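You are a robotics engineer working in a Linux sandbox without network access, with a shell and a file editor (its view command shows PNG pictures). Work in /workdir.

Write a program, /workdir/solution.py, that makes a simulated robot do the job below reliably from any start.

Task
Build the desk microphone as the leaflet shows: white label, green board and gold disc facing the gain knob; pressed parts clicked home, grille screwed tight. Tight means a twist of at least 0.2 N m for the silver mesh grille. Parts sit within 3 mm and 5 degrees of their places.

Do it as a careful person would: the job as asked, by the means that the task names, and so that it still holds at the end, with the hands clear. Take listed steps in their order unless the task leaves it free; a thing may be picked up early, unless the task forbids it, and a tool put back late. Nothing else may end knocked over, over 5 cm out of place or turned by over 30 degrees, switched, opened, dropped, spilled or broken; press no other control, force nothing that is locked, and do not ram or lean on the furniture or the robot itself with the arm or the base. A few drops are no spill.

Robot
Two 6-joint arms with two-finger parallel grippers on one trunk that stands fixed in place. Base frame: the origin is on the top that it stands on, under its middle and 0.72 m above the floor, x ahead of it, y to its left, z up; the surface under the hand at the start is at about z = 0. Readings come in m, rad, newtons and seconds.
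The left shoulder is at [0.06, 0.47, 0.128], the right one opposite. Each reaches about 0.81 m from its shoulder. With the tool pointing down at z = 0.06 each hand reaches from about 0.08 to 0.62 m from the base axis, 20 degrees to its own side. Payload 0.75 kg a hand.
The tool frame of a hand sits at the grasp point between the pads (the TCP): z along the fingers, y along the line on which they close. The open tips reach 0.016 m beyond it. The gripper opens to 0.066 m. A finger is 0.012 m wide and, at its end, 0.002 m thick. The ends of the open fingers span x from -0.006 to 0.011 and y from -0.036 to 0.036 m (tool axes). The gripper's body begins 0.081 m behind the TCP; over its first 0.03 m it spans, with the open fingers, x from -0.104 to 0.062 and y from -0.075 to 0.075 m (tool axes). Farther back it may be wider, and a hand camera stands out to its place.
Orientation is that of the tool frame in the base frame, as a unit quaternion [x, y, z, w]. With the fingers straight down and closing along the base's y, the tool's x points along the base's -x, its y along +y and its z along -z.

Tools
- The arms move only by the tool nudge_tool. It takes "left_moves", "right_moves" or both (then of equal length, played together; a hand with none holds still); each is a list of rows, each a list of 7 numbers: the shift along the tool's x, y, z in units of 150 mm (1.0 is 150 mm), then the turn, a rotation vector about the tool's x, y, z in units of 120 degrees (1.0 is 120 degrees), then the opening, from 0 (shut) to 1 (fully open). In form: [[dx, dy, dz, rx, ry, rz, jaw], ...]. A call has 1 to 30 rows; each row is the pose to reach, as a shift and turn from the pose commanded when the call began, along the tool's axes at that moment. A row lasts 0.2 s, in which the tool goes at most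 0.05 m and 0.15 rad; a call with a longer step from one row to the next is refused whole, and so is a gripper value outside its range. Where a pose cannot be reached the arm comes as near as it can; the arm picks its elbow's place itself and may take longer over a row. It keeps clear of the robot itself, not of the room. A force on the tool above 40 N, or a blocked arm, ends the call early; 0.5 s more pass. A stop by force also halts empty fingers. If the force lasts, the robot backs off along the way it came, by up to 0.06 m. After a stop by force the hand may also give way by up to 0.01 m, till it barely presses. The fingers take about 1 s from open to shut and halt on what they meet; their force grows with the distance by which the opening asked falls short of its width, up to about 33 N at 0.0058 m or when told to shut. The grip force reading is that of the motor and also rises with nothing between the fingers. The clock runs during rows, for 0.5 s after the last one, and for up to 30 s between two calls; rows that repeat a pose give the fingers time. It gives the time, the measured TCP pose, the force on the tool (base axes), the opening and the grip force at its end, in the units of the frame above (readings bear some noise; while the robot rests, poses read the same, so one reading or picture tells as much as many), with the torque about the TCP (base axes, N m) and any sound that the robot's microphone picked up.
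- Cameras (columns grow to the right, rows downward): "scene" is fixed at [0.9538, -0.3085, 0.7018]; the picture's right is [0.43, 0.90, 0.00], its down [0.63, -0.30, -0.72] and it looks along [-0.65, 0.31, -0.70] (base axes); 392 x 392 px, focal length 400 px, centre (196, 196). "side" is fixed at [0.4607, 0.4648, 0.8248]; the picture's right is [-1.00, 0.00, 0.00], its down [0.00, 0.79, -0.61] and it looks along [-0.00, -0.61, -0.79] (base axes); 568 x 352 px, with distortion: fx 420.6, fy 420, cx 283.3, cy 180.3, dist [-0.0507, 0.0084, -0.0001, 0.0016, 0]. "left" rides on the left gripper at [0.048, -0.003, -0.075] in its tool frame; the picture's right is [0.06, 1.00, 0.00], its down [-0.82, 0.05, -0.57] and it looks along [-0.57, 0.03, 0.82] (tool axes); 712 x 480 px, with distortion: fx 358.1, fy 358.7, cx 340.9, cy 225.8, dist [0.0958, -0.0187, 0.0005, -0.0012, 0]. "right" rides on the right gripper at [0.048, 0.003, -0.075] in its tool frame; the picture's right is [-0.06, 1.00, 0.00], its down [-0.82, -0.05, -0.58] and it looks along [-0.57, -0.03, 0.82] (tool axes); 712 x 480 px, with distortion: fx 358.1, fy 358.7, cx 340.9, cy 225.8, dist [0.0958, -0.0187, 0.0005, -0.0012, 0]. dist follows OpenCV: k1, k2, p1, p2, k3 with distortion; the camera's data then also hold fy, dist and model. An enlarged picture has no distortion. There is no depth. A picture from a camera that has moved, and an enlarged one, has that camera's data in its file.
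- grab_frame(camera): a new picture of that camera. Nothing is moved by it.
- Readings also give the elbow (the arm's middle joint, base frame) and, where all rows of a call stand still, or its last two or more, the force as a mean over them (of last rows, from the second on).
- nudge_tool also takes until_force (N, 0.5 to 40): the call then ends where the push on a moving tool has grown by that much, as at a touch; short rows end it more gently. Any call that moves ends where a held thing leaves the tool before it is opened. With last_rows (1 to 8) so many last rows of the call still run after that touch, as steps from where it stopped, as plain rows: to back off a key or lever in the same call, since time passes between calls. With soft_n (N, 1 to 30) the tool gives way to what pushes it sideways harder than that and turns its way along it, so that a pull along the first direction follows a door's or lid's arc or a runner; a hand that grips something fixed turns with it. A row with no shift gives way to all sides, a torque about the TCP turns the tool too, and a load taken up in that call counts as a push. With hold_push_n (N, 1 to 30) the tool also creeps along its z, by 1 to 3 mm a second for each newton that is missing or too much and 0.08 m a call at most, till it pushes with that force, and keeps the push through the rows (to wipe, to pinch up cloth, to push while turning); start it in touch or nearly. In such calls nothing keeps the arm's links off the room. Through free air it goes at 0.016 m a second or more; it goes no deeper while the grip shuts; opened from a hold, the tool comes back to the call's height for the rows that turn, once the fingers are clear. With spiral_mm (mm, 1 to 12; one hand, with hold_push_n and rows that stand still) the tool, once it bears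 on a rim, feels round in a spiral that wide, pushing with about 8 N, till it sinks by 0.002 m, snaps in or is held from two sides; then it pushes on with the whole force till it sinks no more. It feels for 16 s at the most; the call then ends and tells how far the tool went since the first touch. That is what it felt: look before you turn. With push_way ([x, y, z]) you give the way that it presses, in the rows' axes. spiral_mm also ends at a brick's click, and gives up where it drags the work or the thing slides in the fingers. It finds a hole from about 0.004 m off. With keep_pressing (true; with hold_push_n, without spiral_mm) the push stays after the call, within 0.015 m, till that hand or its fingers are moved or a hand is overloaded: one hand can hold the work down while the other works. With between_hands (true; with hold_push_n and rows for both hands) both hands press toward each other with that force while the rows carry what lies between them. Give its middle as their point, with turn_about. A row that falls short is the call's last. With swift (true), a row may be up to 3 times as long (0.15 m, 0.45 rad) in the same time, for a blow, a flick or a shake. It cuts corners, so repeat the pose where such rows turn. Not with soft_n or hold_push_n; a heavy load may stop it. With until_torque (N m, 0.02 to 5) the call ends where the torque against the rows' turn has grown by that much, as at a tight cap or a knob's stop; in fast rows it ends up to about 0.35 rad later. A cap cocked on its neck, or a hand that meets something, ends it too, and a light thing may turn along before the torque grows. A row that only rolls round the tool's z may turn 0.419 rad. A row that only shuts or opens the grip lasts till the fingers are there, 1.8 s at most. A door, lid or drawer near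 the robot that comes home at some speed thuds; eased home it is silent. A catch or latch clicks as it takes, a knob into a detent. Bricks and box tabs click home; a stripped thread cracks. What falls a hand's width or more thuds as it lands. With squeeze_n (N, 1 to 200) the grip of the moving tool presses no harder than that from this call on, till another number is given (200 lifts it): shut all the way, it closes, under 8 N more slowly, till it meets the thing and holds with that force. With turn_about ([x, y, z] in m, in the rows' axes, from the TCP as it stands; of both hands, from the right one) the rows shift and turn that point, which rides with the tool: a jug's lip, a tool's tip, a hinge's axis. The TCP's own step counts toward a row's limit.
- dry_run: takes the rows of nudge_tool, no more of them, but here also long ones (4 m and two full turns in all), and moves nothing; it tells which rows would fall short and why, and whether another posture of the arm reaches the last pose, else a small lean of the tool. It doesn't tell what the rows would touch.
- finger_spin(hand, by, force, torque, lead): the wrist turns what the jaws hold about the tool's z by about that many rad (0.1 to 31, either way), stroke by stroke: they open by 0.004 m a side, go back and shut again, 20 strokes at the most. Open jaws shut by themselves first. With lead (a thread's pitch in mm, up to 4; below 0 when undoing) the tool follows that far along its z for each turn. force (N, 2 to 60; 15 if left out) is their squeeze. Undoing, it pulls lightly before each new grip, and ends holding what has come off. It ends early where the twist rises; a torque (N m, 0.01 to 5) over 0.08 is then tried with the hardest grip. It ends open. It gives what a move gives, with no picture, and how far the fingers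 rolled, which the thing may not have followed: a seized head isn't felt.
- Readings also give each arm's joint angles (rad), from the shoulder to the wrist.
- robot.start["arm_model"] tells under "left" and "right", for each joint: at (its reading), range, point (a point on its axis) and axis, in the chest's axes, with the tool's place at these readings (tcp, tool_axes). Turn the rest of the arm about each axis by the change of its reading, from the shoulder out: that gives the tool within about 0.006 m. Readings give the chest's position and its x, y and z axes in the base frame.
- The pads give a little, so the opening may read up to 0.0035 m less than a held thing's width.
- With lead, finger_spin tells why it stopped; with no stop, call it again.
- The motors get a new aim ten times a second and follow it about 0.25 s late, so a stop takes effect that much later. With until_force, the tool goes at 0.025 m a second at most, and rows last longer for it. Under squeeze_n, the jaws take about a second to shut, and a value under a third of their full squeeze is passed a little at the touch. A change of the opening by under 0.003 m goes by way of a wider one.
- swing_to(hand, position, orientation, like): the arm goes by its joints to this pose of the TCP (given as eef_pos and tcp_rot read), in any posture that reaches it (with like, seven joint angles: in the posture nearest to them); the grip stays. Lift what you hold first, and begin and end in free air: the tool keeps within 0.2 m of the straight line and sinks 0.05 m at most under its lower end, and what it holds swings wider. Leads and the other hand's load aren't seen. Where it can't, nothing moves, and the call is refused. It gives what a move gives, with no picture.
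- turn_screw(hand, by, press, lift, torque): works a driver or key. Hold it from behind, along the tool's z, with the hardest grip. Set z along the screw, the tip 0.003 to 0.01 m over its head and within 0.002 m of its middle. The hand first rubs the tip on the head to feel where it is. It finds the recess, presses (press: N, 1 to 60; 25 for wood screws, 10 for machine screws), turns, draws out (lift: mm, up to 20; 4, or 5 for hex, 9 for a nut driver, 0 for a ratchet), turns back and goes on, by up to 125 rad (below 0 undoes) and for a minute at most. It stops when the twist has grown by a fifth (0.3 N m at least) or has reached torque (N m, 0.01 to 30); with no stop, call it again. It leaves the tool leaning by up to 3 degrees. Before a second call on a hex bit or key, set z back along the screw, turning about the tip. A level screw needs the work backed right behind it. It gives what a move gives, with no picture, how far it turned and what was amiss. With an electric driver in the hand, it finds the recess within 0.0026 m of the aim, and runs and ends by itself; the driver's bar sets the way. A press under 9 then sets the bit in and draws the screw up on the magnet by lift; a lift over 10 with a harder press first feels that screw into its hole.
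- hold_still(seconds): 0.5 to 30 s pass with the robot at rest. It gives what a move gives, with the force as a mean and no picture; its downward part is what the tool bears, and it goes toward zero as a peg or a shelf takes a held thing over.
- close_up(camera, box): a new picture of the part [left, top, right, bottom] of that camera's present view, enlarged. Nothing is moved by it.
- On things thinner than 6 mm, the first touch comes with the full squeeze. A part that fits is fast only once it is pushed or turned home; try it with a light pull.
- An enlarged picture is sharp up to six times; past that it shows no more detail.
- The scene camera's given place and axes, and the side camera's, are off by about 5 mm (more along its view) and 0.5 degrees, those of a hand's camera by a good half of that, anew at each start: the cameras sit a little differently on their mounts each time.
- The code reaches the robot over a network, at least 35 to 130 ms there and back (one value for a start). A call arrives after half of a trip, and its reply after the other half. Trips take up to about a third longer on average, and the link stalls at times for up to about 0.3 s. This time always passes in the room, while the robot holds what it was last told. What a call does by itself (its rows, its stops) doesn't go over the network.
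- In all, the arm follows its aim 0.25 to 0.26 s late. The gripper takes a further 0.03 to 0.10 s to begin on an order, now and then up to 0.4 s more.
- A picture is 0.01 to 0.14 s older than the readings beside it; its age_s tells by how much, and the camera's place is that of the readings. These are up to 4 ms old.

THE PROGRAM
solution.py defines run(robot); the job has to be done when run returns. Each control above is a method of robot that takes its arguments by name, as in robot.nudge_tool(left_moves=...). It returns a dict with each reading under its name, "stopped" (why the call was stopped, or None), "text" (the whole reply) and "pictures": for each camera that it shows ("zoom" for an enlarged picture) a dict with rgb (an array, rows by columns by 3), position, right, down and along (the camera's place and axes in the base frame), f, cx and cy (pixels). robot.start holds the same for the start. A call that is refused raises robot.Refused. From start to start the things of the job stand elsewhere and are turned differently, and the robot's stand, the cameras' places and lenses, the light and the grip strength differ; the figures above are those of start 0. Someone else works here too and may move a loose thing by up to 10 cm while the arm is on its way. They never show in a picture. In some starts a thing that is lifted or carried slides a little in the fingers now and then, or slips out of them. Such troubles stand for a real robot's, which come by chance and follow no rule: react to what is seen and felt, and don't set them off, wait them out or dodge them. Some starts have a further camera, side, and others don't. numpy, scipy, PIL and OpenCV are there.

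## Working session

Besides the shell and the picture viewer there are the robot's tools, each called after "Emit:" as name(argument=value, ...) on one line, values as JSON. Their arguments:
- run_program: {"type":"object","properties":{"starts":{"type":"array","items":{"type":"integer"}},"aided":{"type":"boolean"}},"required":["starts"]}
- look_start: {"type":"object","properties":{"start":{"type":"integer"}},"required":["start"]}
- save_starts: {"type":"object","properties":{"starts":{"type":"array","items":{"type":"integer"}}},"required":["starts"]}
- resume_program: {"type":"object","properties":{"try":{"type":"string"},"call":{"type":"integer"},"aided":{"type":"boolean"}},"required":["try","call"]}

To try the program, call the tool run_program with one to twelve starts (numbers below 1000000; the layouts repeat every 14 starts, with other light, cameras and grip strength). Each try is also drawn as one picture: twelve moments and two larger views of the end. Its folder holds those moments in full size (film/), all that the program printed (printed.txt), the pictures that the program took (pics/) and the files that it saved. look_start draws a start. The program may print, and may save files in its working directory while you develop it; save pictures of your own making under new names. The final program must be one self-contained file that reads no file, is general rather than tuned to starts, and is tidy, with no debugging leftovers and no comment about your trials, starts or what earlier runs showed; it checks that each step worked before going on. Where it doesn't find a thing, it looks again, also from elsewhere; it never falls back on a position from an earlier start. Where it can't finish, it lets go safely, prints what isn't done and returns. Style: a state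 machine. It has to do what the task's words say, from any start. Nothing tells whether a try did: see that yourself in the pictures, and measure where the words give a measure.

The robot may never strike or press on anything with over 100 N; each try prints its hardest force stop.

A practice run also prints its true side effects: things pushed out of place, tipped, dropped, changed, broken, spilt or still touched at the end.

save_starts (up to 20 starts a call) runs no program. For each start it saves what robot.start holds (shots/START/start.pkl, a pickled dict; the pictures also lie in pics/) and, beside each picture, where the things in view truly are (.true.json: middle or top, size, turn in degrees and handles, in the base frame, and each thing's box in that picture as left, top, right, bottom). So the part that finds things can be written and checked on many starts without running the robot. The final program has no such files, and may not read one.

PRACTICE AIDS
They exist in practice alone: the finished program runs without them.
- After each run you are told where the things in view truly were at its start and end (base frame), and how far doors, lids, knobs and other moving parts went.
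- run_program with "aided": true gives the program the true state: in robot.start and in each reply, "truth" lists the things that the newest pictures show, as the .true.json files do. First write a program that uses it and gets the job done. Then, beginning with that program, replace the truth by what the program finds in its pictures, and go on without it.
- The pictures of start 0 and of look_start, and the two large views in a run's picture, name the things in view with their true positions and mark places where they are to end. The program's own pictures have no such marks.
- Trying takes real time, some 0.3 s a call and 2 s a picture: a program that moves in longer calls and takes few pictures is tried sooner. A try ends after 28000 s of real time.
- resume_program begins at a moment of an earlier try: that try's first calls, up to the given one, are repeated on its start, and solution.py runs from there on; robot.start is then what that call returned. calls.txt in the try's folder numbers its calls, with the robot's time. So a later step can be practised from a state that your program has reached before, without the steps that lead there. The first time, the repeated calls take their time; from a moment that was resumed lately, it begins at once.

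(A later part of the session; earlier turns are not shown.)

View /workdir/pics/m.png

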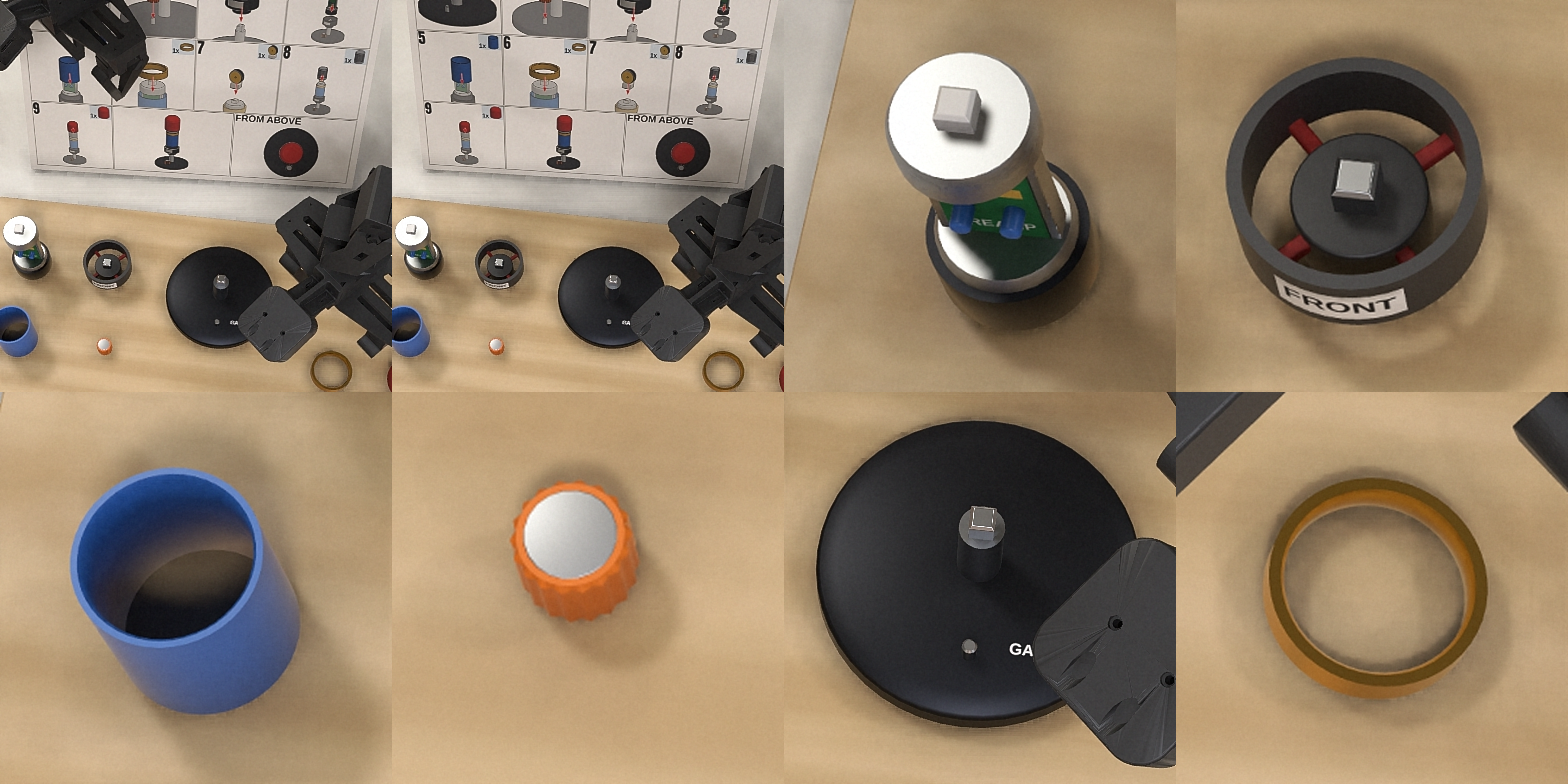

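View /workdir/runs/002_start2/film.png

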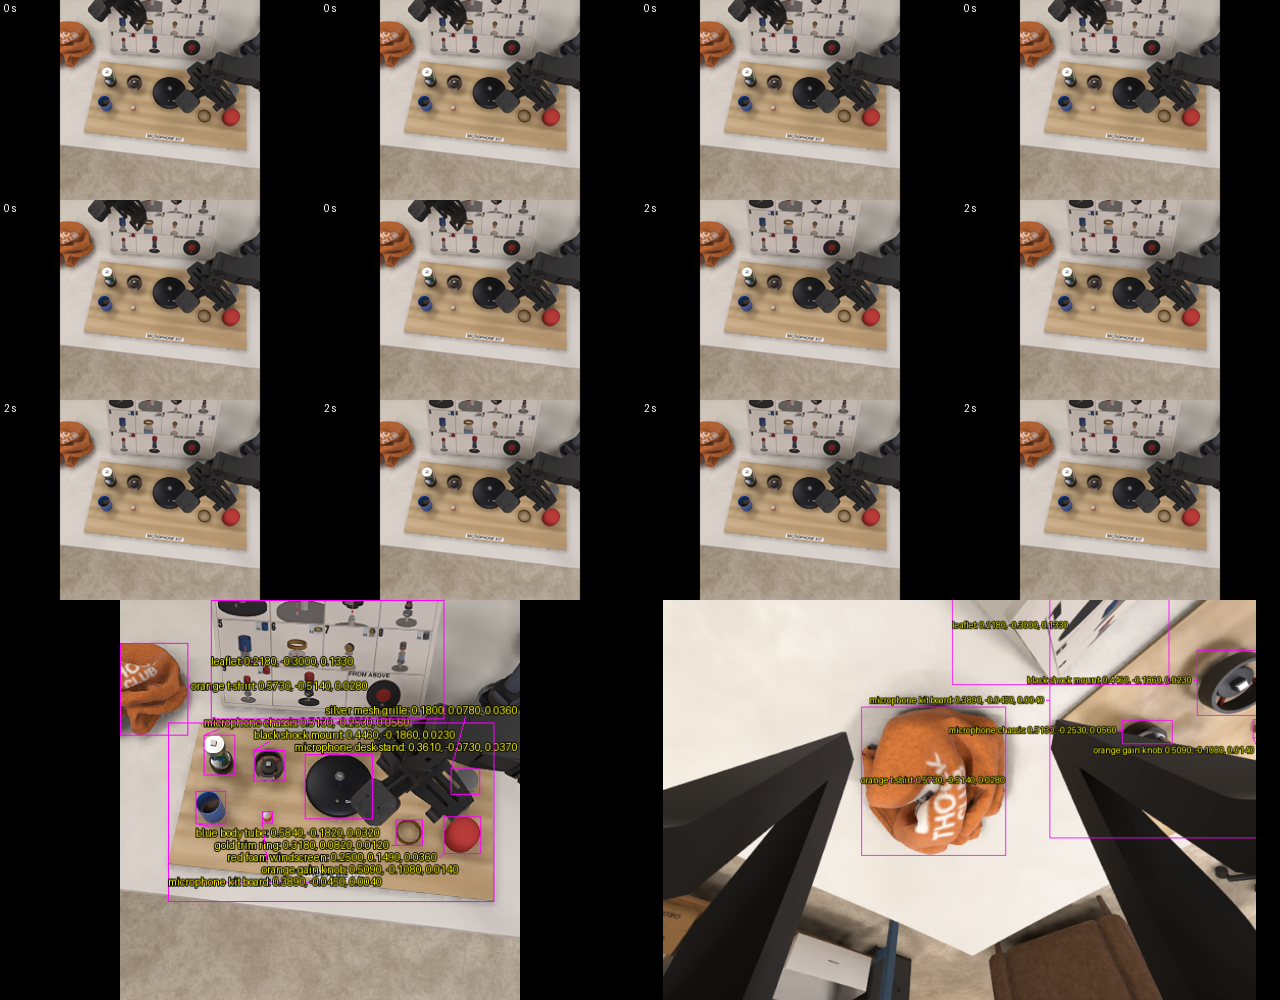

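```bash
cd /workdir; cat > solution.py <<'E'
import os, sys, numpy as np
def run(robot):
    r = robot.nudge_tool(left_moves=[[-0.15*i,0.2*i/1.0,-0.03*i,0,0,0,1] for i in range(1,9)])
    print(r['text'])
    r = robot.grab_frame(camera='scene')
    for y in (0,45,90):
      for x in (85,140,195,245):
        r = robot.close_up(camera='scene', box=[x,y,x+62,y+62])
    for box in ([225,140,275,190],[265,125,315,175],[280,160,335,215],[160,160,225,225],[55,185,110,240]):
        r = robot.close_up(camera='scene', box=box)
E
```

```text
(no output)
```

Emit:
run_program(starts=[13], aided=true)

```text
start 13: the program ran to its end; ended at 5 s after 19 calls; force stops 0; side effects: none; picture: runs/003_start13/film.png
truly, at the start (base frame, m): microphone desk stand middle [0.274, -0.014, 0.037], turned 48.0 degrees; blue body tube middle [0.174, -0.241, 0.032], turned 48.0 degrees; gold trim ring middle [0.427, 0.035, 0.012], turned 48.0 degrees; red foam windscreen middle [0.492, 0.105, 0.036], turned 48.0 degrees; orange gain knob middle [0.245, -0.164, 0.014], turned 48.0 degrees; black shock mount middle [0.165, -0.104, 0.023], turned 48.0 degrees; microphone chassis middle [0.101, -0.174, 0.056], turned 48.0 degrees; gold microphone capsule middle [0.354, 0.103, 0.027], turned 48.0 degrees; silver mesh grille middle [0.418, 0.173, 0.036], turned 48.0 degrees; leaflet middle [0.154, 0.234, 0.133], turned 47.0 degrees; microphone kit board middle [0.303, -0.041, 0.004], turned 48.0 degrees; folded purple t-shirt middle [0.502, 0.461, 0.031], turned 46.0 degrees; folded purple t-shirt middle [0.503, 0.453, 0.01], turned 44.0 degrees
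truly, at the end (base frame, m): microphone desk stand middle [0.274, -0.014, 0.037], turned 48.0 degrees; blue body tube middle [0.174, -0.241, 0.032], turned 48.0 degrees; gold trim ring middle [0.427, 0.035, 0.012], turned 48.0 degrees; red foam windscreen middle [0.492, 0.105, 0.036], turned 48.0 degrees; orange gain knob middle [0.245, -0.164, 0.014], turned 48.0 degrees; black shock mount middle [0.165, -0.104, 0.023], turned 48.0 degrees; microphone chassis middle [0.101, -0.174, 0.056], turned 48.0 degrees; gold microphone capsule middle [0.354, 0.103, 0.027], turned 48.0 degrees; silver mesh grille middle [0.418, 0.173, 0.036], turned 48.0 degrees; folded purple t-shirt middle [0.502, 0.461, 0.031], turned 46.0 degrees; folded purple t-shirt middle [0.503, 0.453, 0.01], turned 44.0 degrees; teal t-shirt middle [0.341, 0.633, 0.028], its own corners (two of the hem, then the upper outer ends) [[0.296, 0.744, 0.002], [0.303, 0.589, 0.001], [0.302, 0.618, 0.017], [0.371, 0.717, 0.001]], the middle of its top edge [0.374, 0.568, 0.006], 21% lying open; leaflet middle [0.154, 0.234, 0.133], turned 47.0 degrees
time_s: 2.2
left_eef_pos: [0.5128, 0.3536, 0.2564]
left_tcp_rot: [0.0, 1.0, 0.001, -0.008]
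left_ft_force: [-12.8, 3.9, -8.1]
left_moment: [-0.12, -0.14, -0.02]
left_grip_width: 0.0659
left_grasp_force: 0.0
left_joint angles: [0.251, 0.445, 0.0, 0.845, 0.002, 1.869, 0.251]
left_elbow: [0.237, 0.4251, 0.373]
right_eef_pos: [0.3961, -0.4712, 0.214]
right_tcp_rot: [0.0, 1.0, 0.0, -0.005]
right_ft_force: [2.5, 0.6, 2.5]
right_moment: [0.0, 0.24, 0.03]
right_grip_width: 0.0659
right_grasp_force: 0.1
right_joint angles: [-0.003, -0.068, 0.0, 1.7, 0.0, 1.524, -0.005]
right_elbow: [0.099, -0.4699, 0.4308]
left joints allow a turn about the tool's z of: [3.316, -2.793]
chest position: [-0.0001, -0.0001, 0.1279]
chest axes: [[1.0, 0.0, 0.0], [0.0, 1.0, 0.0], [0.0, 0.0, 1.0]]
```

```bash
cd /workdir; cat > mont.py <<'E'
import sys, glob
from PIL import Image, ImageDraw
def mont(fs, cols, out='pics/m.png', scale=1.0, label=True):
    ims=[Image.open(f).convert('RGB') for f in fs]
    w=int(max(i.width for i in ims)*scale); h=int(max(i.height for i in ims)*scale)
    W=Image.new('RGB',(w*cols,h*((len(ims)+cols-1)//cols)))
    for i,im in enumerate(ims):
        im=im.resize((int(im.width*scale),int(im.height*scale)),Image.LANCZOS)
        if label: ImageDraw.Draw(im).text((3,3),fs[i].split('/')[-1],fill=(255,0,255))
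        W.paste(im,(w*(i%cols),h*(i//cols)))
    W.save(out)
if __name__=='__main__':
    mont(sys.argv[3:], int(sys.argv[1]), scale=float(sys.argv[2]))
E
d=$(ls -d runs/*start13 | tail -1); python3 mont.py 4 1 $(ls $d/pics/*zoom.png | head -12); cp pics/m.png pics/leaf.png;  python3 mont.py 3 1 $(ls $d/pics/*zoom.png | tail -5)
```

```text
(no output)
```

View /workdir/pics/leaf.png

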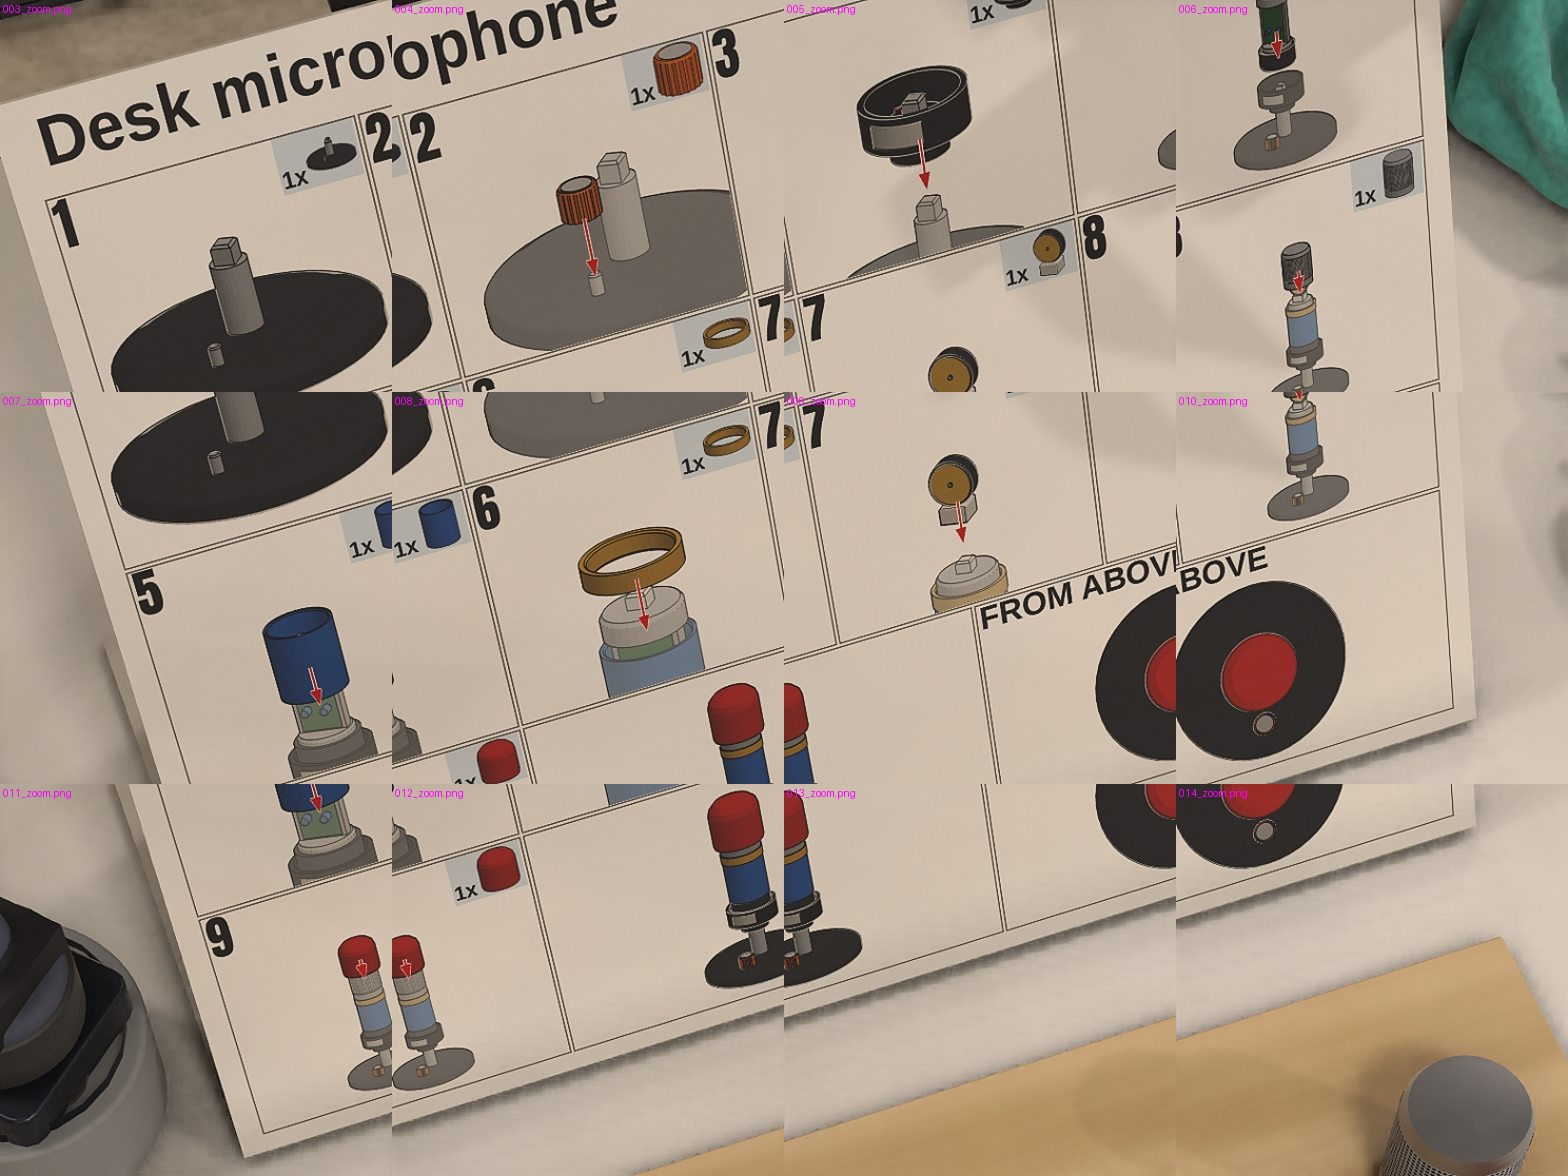

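View /workdir/pics/m.png

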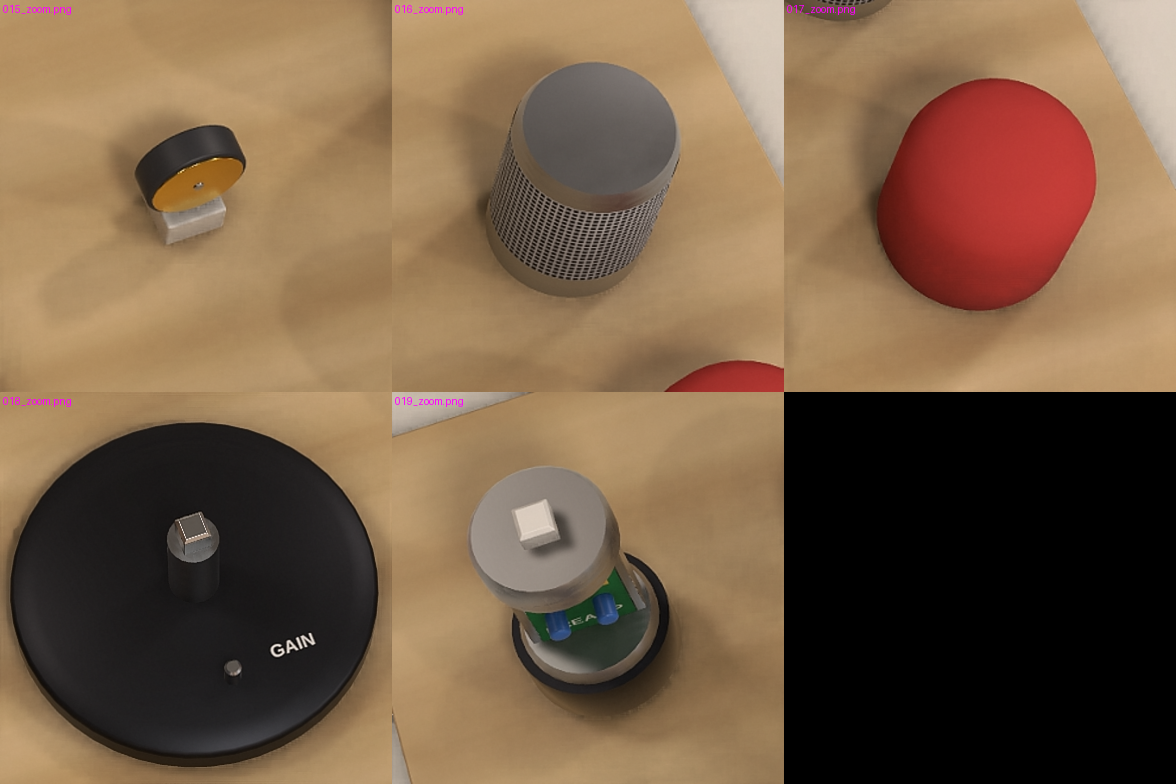

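```bash
cd /workdir
cat > dev.py <<'E'
import numpy as np, pickle
from scipy.spatial.transform import Rotation as Rot
def frame(az, tilt):
    """tool frame: fingers lean by tilt toward azimuth az, camera on the low side"""
    d=np.array([np.cos(az),np.sin(az),0]); up=np.array([0,0,1.])
    z=d*np.sin(tilt)-up*np.cos(tilt); x=-d*np.cos(tilt)-up*np.sin(tilt)
    return np.stack([x,np.cross(z,x),z],1)
class Dev:
    def __init__(s, robot):
        s.robot=robot; s.r=robot.start; s.jaw={'left':1.,'right':1.}; s.log=[]; s.n=0; s.truth=robot.start.get('truth')
    def call(s,name,**k):
        r=getattr(s.robot,name)(**k); s.n+=1
        if 'left_eef_pos' in r: s.r=r
        if r.get('truth'): s.truth=r['truth']
        s.log.append(dict(n=s.n,name=name,args=k,state={a:b for a,b in s.r.items() if a!='pictures'},text=r['text'],truth=r.get('truth'),
            pics={c:{a:b for a,b in p.items() if a!='rgb'} for c,p in r['pictures'].items()}))
        return r
    def save(s): pickle.dump(s.log,open('log.pkl','wb'))
    def pose(s,h): return np.array(s.r[h+'_eef_pos']),Rot.from_quat(s.r[h+'_tcp_rot']).as_matrix()
    def rel(s,h,dp,dr=(0,0,0),jaw=None,step=0.04,hold=0,**k):
        p,R=s.pose(h)
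        if jaw is not None: s.jaw[h]=jaw
        dp=R.T@np.array(dp,float); dr=R.T@np.array(dr,float)
        n=int(max(1,np.ceil(np.linalg.norm(dp)/step),np.ceil(np.linalg.norm(dr)/0.14)))
        rows=[[*(dp*i/n/0.15),*(dr*i/n/np.radians(120)),s.jaw[h]] for i in range(1,n+1)]
        rows+=[rows[-1]]*hold
        return s.call('nudge_tool',**{h+'_moves':[[float(v) for v in r] for r in rows]},**k)
    def go(s,h,p,R=None,it=1,**k):
        for i in range(it):
            p0,R0=s.pose(h)
            r=s.rel(h,np.array(p)-p0,(0,0,0) if R is None else Rot.from_matrix(R@R0.T).as_rotvec(),**k)
        return r
    def show(s,h,tag=''):
        r=s.r; print(s.n,tag,r['time_s'],r[h+'_eef_pos'],r[h+'_tcp_rot'],'F',r[h+'_ft_force'],'M',r[h+'_moment'],'w',r[h+'_grip_width'],r[h+'_grasp_force'],'q',[v for i,v in enumerate(r[h+'_joint angles']) if i!=2],r['stopped'])
E
cat > solution.py <<'E'
import sys; sys.path.insert(0,'/workdir')
from dev import *
def run(robot):
    d=Dev(robot); print(type(robot.start['truth']), str(robot.start['truth'])[:300])
    h='right'
    d.show(h)
    R=frame(np.radians(50),np.radians(30))
    for i in range(3):
        d.go(h,[0.38,-0.10,0.2],R); d.show(h,'go')
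    for ax in ([0.643,0.766,0],[-0.766,0.643,0],[0,0,1]):
        ax=np.array(ax); p0,R0=d.pose(h); out=[]
        for sg in [1]*8+[-1]*14+[1]*6:
            d.rel(h,ax*sg*0.002); p,R1=d.pose(h)
            out.append(round(float((p-p0)@ax*1000),1))
        print(ax,out, np.round((p-p0)*1000,1))
        print(d.r['text'])
    d.call('hold_still',seconds=3); d.show(h,'hold')
    d.call('hold_still',seconds=10); d.show(h,'hold')
    d.call('grab_frame',camera='right')
    d.call('close_up',camera='right',box=[280,150,400,270])
    d.call('grab_frame',camera='scene')
    d.save()
E
```

```text
(no output)
```

Emit:
run_program(starts=[0], aided=true)

```text
start 0: the program ran to its end; ended at 87 s after 92 calls; force stops 0; side effects: none; picture: runs/004_start0/film.png
truly, at the start (base frame, m): microphone desk stand middle [0.36, -0.074, 0.037], turned 136.0 degrees; blue body tube middle [0.584, -0.18, 0.032], turned 136.0 degrees; gold trim ring middle [0.315, 0.081, 0.012], turned 136.0 degrees; red foam windscreen middle [0.247, 0.148, 0.036], turned 136.0 degrees; orange gain knob middle [0.509, -0.107, 0.014], turned 136.0 degrees; black shock mount middle [0.446, -0.186, 0.023], turned 136.0 degrees; microphone chassis middle [0.514, -0.252, 0.056], turned 136.0 degrees; gold microphone capsule middle [0.246, 0.01, 0.027], turned 136.0 degrees; silver mesh grille middle [0.178, 0.076, 0.036], turned 136.0 degrees; leaflet middle [0.2, -0.284, 0.133], turned 129.0 degrees; microphone kit board middle [0.388, -0.045, 0.004], turned 136.0 degrees
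truly, at the end (base frame, m): microphone desk stand middle [0.36, -0.074, 0.037], turned 136.0 degrees; blue body tube middle [0.584, -0.18, 0.032], turned 136.0 degrees; gold trim ring middle [0.315, 0.081, 0.012], turned 136.0 degrees; red foam windscreen middle [0.247, 0.148, 0.036], turned 136.0 degrees; orange gain knob middle [0.509, -0.107, 0.014], turned 136.0 degrees; black shock mount middle [0.446, -0.186, 0.023], turned 136.0 degrees; microphone chassis middle [0.514, -0.252, 0.056], turned 136.0 degrees; gold microphone capsule middle [0.246, 0.01, 0.027], turned 136.0 degrees; silver mesh grille middle [0.178, 0.076, 0.036], turned 136.0 degrees; microphone kit board middle [0.388, -0.045, 0.004], turned 136.0 degrees; leaflet middle [0.2, -0.284, 0.133], turned 129.0 degrees
0.89, -0.023]
right_elbow: [0.1219, -0.399, 0.419]
right joints allow a turn about the tool's z of: [2.967, -2.967]
chest position: [0.0, -0.0, 0.1281]
chest axes: [[1.0, 0.0, 0.0], [0.0, 1.0, 0.0], [0.0, 0.0, 1.0]]
[-0.766  0.643  0.   ] [-0.0, 2.7, 4.6, 6.3, 9.0, 10.7, 12.4, 14.3, 14.3, 14.3, 11.6, 9.1, 6.4, 4.9, 3.0, 2.1, -0.3, -1.7, -4.4, -6.2, -8.5, -10.2, -10.2, -8.5, -7.3, -5.1, -3.6, -1.0] [1.6 0.4 0.2]
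time_s: 49.5
left_eef_pos: [0.3404, 0.0926, 0.2208]
left_tcp_rot: [0.003, 1.0, 0.007, -0.004]
left_ft_force: [-0.4, 0.8, -0.3]
left_moment: [0.01, -0.02, -0.01]
left_grip_width: 0.066
left_grasp_force: 0.1
left_joint angles: [0.932, 0.419, 0.0, 1.009, 0.0, 1.731, 0.927]
left_elbow: [0.1651, 0.3279, 0.3781]
right_eef_pos: [0.3798, -0.1018, 0.1926]
right_tcp_rot: [-0.408, 0.878, 0.107, 0.227]
right_ft_force: [-0.8, -3.0, -1.1]
right_moment: [0.15, -0.06, 0.01]
right_grip_width: 0.066
right_grasp_force: 0.1
right_joint angles: [0.852, 0.12, 0.0, 1.625, 0.014, 0.888, -0.026]
right_elbow: [0.123, -0.399, 0.4191]
right joints allow a turn about the tool's z of: [2.967, -2.967]
chest position: [0.0, -0.0, 0.1281]
chest axes: [[1.0, 0.0, 0.0], [0.0, 1.0, 0.0], [0.0, 0.0, 1.0]]
[0 0 1] [-0.3, -0.6, 1.8, 3.0, 4.6, 5.1, 6.0, 8.6, 9.1, 9.8, 10.3, 9.8, 8.1, 6.8, 4.4, 3.1, 1.5, 0.2, -0.8, -2.6, -4.8, -6.0, -6.4, -7.3, -7.6, -6.4, -5.5, -4.5] [-1.9 -1.3 -4.5]
time_s: 72.3
left_eef_pos: [0.3404, 0.0926, 0.2207]
left_tcp_rot: [0.003, 1.0, 0.007, -0.005]
left_ft_force: [-1.1, 0.9, -0.5]
left_moment: [0.02, -0.01, 0.0]
left_grip_width: 0.066
left_grasp_force: 0.1
left_joint angles: [0.932, 0.421, 0.0, 1.009, 0.0, 1.731, 0.927]
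left_elbow: [0.1651, 0.3279, 0.3781]
right_eef_pos: [0.3779, -0.1031, 0.1881]
right_tcp_rot: [-0.408, 0.879, 0.105, 0.223]
right_ft_force: [-3.0, -3.1, -4.2]
right_moment: [0.18, -0.1, -0.01]
right_grip_width: 0.066
right_grasp_force: 0.1
right_joint angles: [0.852, 0.12, 0.0, 1.634, 0.012, 0.888, -0.024]
right_elbow: [0.123, -0.3979, 0.4188]
right joints allow a turn about the tool's z of: [2.967, -2.967]
chest position: [0.0, -0.0, 0.1281]
chest axes: [[1.0, 0.0, 0.0], [0.0, 1.0, 0.0], [0.0, 0.0, 1.0]]
88 hold 75.9 [0.3783, -0.1027, 0.189] [-0.408, 0.879, 0.105, 0.225] F [-2.7, -2.3, -4.2] M [0.17, -0.12, -0.03] w 0.066 0.1 q [0.852, 0.12, 1.632, 0.012, 0.89, -0.024] None
89 hold 86.5 [0.3787, -0.1021, 0.1911] [-0.408, 0.878, 0.106, 0.226] F [-1.2, -1.6, -1.6] M [0.04, -0.06, -0.04] w 0.066 0.0 q [0.852, 0.12, 1.627, 0.012, 0.89, -0.024] None
```

```bash
cd /workdir; grep -v '^left\|^right\|^chest\|^time' runs/004_start0/printed.txt | cut -c1-400; cat runs/004_start0/pics/*zoom.json; ls runs/004_start0/pics; python3 mont.py 2 1 runs/004_start0/pics/09*png
```

```text
<class 'list'> [{'name': 'microphone desk stand', 'centre': [0.36, -0.074, 0.037], 'size': [0.132, 0.132, 0.06], 'yaw': 136.0, 'tilt': 0, 'foot_top_z': [0.007, 0.067]}, {'name': 'blue body tube', 'centre': [0.584, -0.18, 0.032], 'size': [0.047, 0.047, 0.05], 'yaw': 136.0, 'tilt': 0, 'foot_top_z': [0.007, 0.057]}, 
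0  0.0 [0.3045, -0.1774, 0.2916] [-0.003, 1.0, -0.005, -0.005] F [-0.7, 0.3, -1.1] M [0.0, 0.01, -0.01] w 0.066 0.1 q [0.874, 0.113, 1.215, 0.002, 1.827, 0.869] None
1 go 2.2 [0.3796, -0.1003, 0.2071] [-0.408, 0.875, 0.109, 0.237] F [0.0, 1.0, 4.0] M [-0.12, -0.03, -0.02] w 0.066 0.2 q [0.855, 0.105, 1.6, 0.007, 0.908, -0.021] None
2 go 3.2 [0.3805, -0.0994, 0.2001] [-0.408, 0.875, 0.111, 0.238] F [1.2, 0.9, 2.7] M [-0.18, 0.04, 0.04] w 0.066 0.0 q [0.855, 0.112, 1.618, 0.01, 0.883, -0.023] None
3 go 4.0 [0.3796, -0.1001, 0.1962] [-0.408, 0.877, 0.108, 0.231] F [-3.4, -3.1, -1.0] M [0.16, -0.16, 0.0] w 0.066 0.2 q [0.855, 0.117, 1.618, 0.012, 0.892, -0.023] None
[0.643 0.766 0.   ] [-0.6, 1.1, 3.0, 5.1, 7.0, 8.6, 10.4, 13.1, 13.2, 13.2, 11.1, 9.6, 8.1, 5.8, 3.9, 2.0, -0.8, -2.5, -4.4, -5.9, -7.4, -9.5, -9.5, -9.4, -8.6, -6.6, -3.9, -2.5] [-1.4 -2.1 -3.8]
[-0.766  0.643  0.   ] [-0.0, 2.7, 4.6, 6.3, 9.0, 10.7, 12.4, 14.3, 14.3, 14.3, 11.6, 9.1, 6.4, 4.9, 3.0, 2.1, -0.3, -1.7, -4.4, -6.2, -8.5, -10.2, -10.2, -8.5, -7.3, -5.1, -3.6, -1.0] [1.6 0.4 0.2]
[0 0 1] [-0.3, -0.6, 1.8, 3.0, 4.6, 5.1, 6.0, 8.6, 9.1, 9.8, 10.3, 9.8, 8.1, 6.8, 4.4, 3.1, 1.5, 0.2, -0.8, -2.6, -4.8, -6.0, -6.4, -7.3, -7.6, -6.4, -5.5, -4.5] [-1.9 -1.3 -4.5]
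88 hold 75.9 [0.3783, -0.1027, 0.189] [-0.408, 0.879, 0.105, 0.225] F [-2.7, -2.3, -4.2] M [0.17, -0.12, -0.03] w 0.066 0.1 q [0.852, 0.12, 1.632, 0.012, 0.89, -0.024] None
89 hold 86.5 [0.3787, -0.1021, 0.1911] [-0.408, 0.878, 0.106, 0.226] F [-1.2, -1.6, -1.6] M [0.04, -0.06, -0.04] w 0.066 0.0 q [0.852, 0.12, 1.627, 0.012, 0.89, -0.024] None
{"position": [0.3265, -0.1595, 0.2336], "right": [-0.7301, 0.6827, 0.0303], "down": [0.3199, 0.3023, 0.8979], "along": [0.6039, 0.6652, -0.4392], "f": 1442.5, "cx": 359.3, "cy": 303.5, "age_s": 0.041}000_left.json
000_left.png
000_right.json
000_right.png
000_scene.json
000_scene.png
000_side.json
000_side.png
104_right.json
104_right.png
105_zoom.json
105_zoom.png
106_scene.json
106_scene.pngTraceback (most recent call last):
  File "/workdir/mont.py", line 13, in <module>
    mont(sys.argv[3:], int(sys.argv[1]), scale=float(sys.argv[2]))
    ~~~~^^^^^^^^^^^^^^^^^^^^^^^^^^^^^^^^^^^^^^^^^^^^^^^^^^^^^^^^^^
  File "/workdir/mont.py", line 4, in mont
    ims=[Image.open(f).convert('RGB') for f in fs]
         ~~~~~~~~~~^^^
    fp = builtins.open(filename, "rb")
FileNotFoundError: [Errno 2] No such file or directory: 'runs/004_start0/pics/09*png'
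```

View /workdir/pics/m.png

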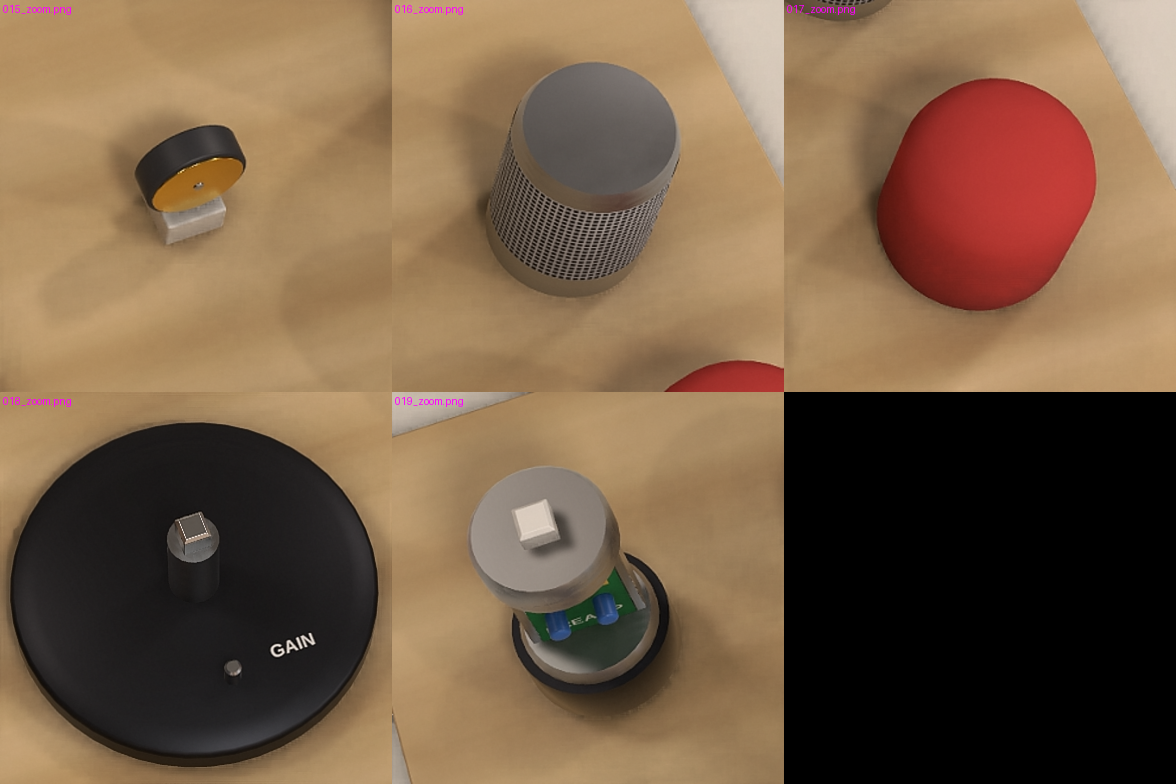

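```bash
cd /workdir; python3 mont.py 2 1 runs/004_start0/pics/10*png; python3 -c "
from PIL import Image; print(Image.open('runs/004_start0/pics/105_zoom.png').size)"; tail -5 runs/004_start0/calls.txt
```

```text
(712, 481)
88 75.9 s hold_still
89 86.5 s hold_still
90 86.7 s grab_frame
91 86.8 s close_up
92 86.9 s grab_frame
```

View /workdir/pics/m.png

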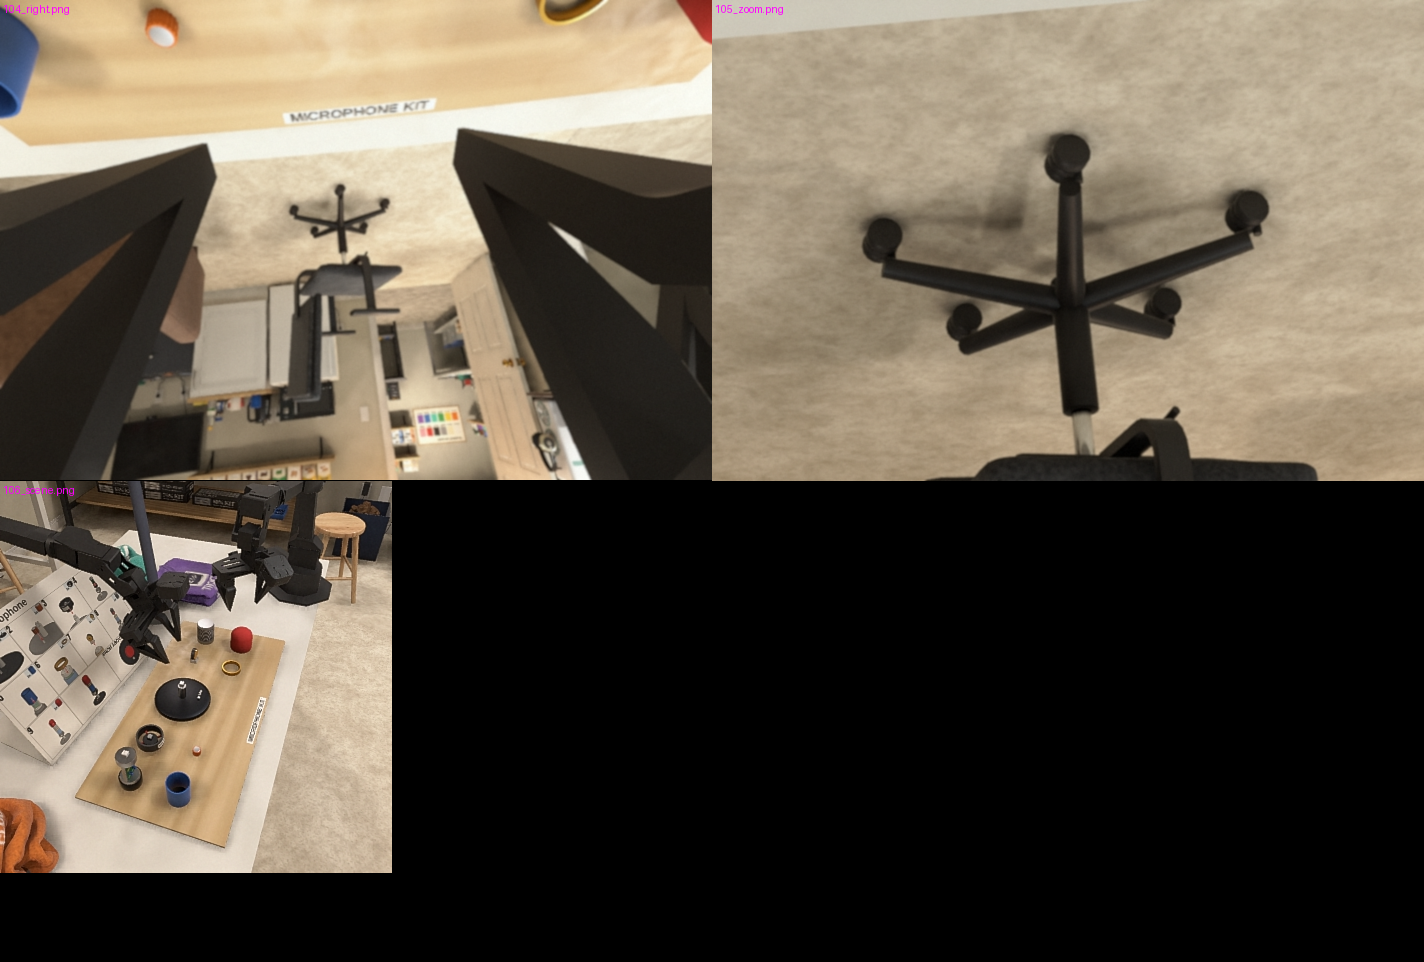

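```bash
cd /workdir; cat >> dev.py <<'E'

SH={'left':np.array([0.06,0.47,0.128]),'right':np.array([0.06,-0.47,0.128])}
def truthd(t): return {x['name']:x for x in t}
NAMES=dict(stand='microphone desk stand',tube='blue body tube',ring='gold trim ring',foam='red foam windscreen',knob='orange gain knob',mount='black shock mount',chassis='microphone chassis',capsule='gold microphone capsule',grille='silver mesh grille',board='microphone kit board')
def handpts():
    P=[]
    for z in np.linspace(0.016,-0.081,8):
        k=(0.016-z)/0.097
        for sy in(-1,1):
            for x in(-0.006-0.02*k,0.011+0.015*k):
                for y in(0.033,0.036+0.04*k): P.append((x,sy*y,z))
    for z in(-0.081,-0.111):
        for x in np.linspace(-0.104,0.062,8):
            for y in np.linspace(-0.075,0.075,7): P.append((x,y,z))
    for z in (-0.14,-0.17,-0.2):
        for x in(-0.04,0.04):
            for y in(-0.04,0,0.04): P.append((x,y,z))
    return np.array(P)
HP=handpts()
def clearance(p,R,T):
    P=HP@R.T+p; c=P[:,2].min()-0.007
    for k,n in NAMES.items():
        if k=='board' or n not in T: continue
        t=T[n]; r=np.hypot(*(P[:,:2]-t['centre'][:2]).T)-t['size'][0]/2; h=P[:,2]-t['foot_top_z'][1]
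        c=min(c,np.maximum(r,h).min())
    b=T[NAMES['board']]; a=np.radians(b['yaw']); y=(P[:,:2]-b['centre'][:2])@[-np.sin(a),np.cos(a)]
    c=min(c,np.maximum((0.19-y)*0.87+P[:,2]*0.5,P[:,2]-0.265).min())
    c=min(c,np.hypot(P[:,0],P[:,1]).min()-0.07)
    return c
def project(c,P):
    d=np.atleast_2d(P)-c['position']; x=d@c['right']/(d@c['along']); y=d@c['down']/(d@c['along'])
    if 'dist' in c:
        k1,k2,p1,p2,k3=c['dist']; r=x*x+y*y; s=1+k1*r+k2*r*r
        x,y=x*s+2*p1*x*y+p2*(r+2*x*x),y*s+p1*(r+2*y*y)+2*p2*x*y
    return np.stack([c['f']*x+c['cx'],c.get('fy',c['f'])*y+c['cy']],1)
def travel(d,h,p,R,zs=0.2):
    p0,R0=d.pose(h)
    if p0[2]<zs-0.01: d.go(h,[p0[0],p0[1],zs],R0)
    d.go(h,[p[0],p[1],max(zs,p[2])],R)
    d.go(h,p,R); d.go(h,p,R)
E
cat > solution.py <<'E'
import sys; sys.path.insert(0,'/workdir')
from dev import *
def run(robot):
    d=Dev(robot); T=truthd(robot.start['truth']); rng=np.random.default_rng(0)
    park={'left':[0.3,0.35,0.34],'right':[0.33,-0.4,0.34]}
    for h in park: d.go(h,[*d.pose(h)[0][:2],0.3],frame(0,0.3)); d.go(h,park[h],frame(0,0.3))
    d.call('grab_frame',camera='scene')
    for h in ('right','left'):
      for k in ('stand','knob','mount','chassis','tube','ring','capsule','grille','foam'):
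        g=np.array(T[NAMES[k]]['centre'])
        if k!='stand' and (h=='right')!=(k in('knob','mount','chassis','tube')): continue
        for th,off in ((30,0),(20,-60),(20,60),(0,0)):
            best=None
            for da in range(-40,41,10):
              for dist in (0.15,0.17,0.2,0.24):
                a0=np.arctan2(*(g-SH[h])[1::-1]); R=frame(a0+np.radians(off+da),np.radians(th))
                v=np.array([-0.45,0,0.89]); c=g-R@v*dist; p=c-R@[0.048,0,-0.075]
                if np.linalg.norm(p-0.2*R[:,2]-SH[h])>0.56 or clearance(p,R,T)<0.025: continue
                cost=abs(da)/40+dist*20
                if best is None or cost<best[0]: best=(cost,p,R,dist)
            if best is None: print('no',h,k,th,off); continue
            _,p,R,dist=best
            travel(d,h,p,R,0.17)
            c=d.call('grab_frame',camera=h)['pictures'][h]
            u=project(c,g)[0]; hh=max(T[NAMES[k]]['size'])/dist*358*0.55+30
            box=[max(0,u[0]-hh),max(0,u[1]-hh),min(712,u[0]+hh),min(480,u[1]+hh)]
            d.call('close_up',camera=h,box=[int(v) for v in box]); d.log[-1]['part']=k
            print(h,k,th,off,dist,d.r['stopped'])
      p0,R0=d.pose(h); d.go(h,[p0[0],p0[1],0.3],R0); d.go(h,park[h],frame(0,0.3))
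    d.save()
E
```

```text
(no output)
```

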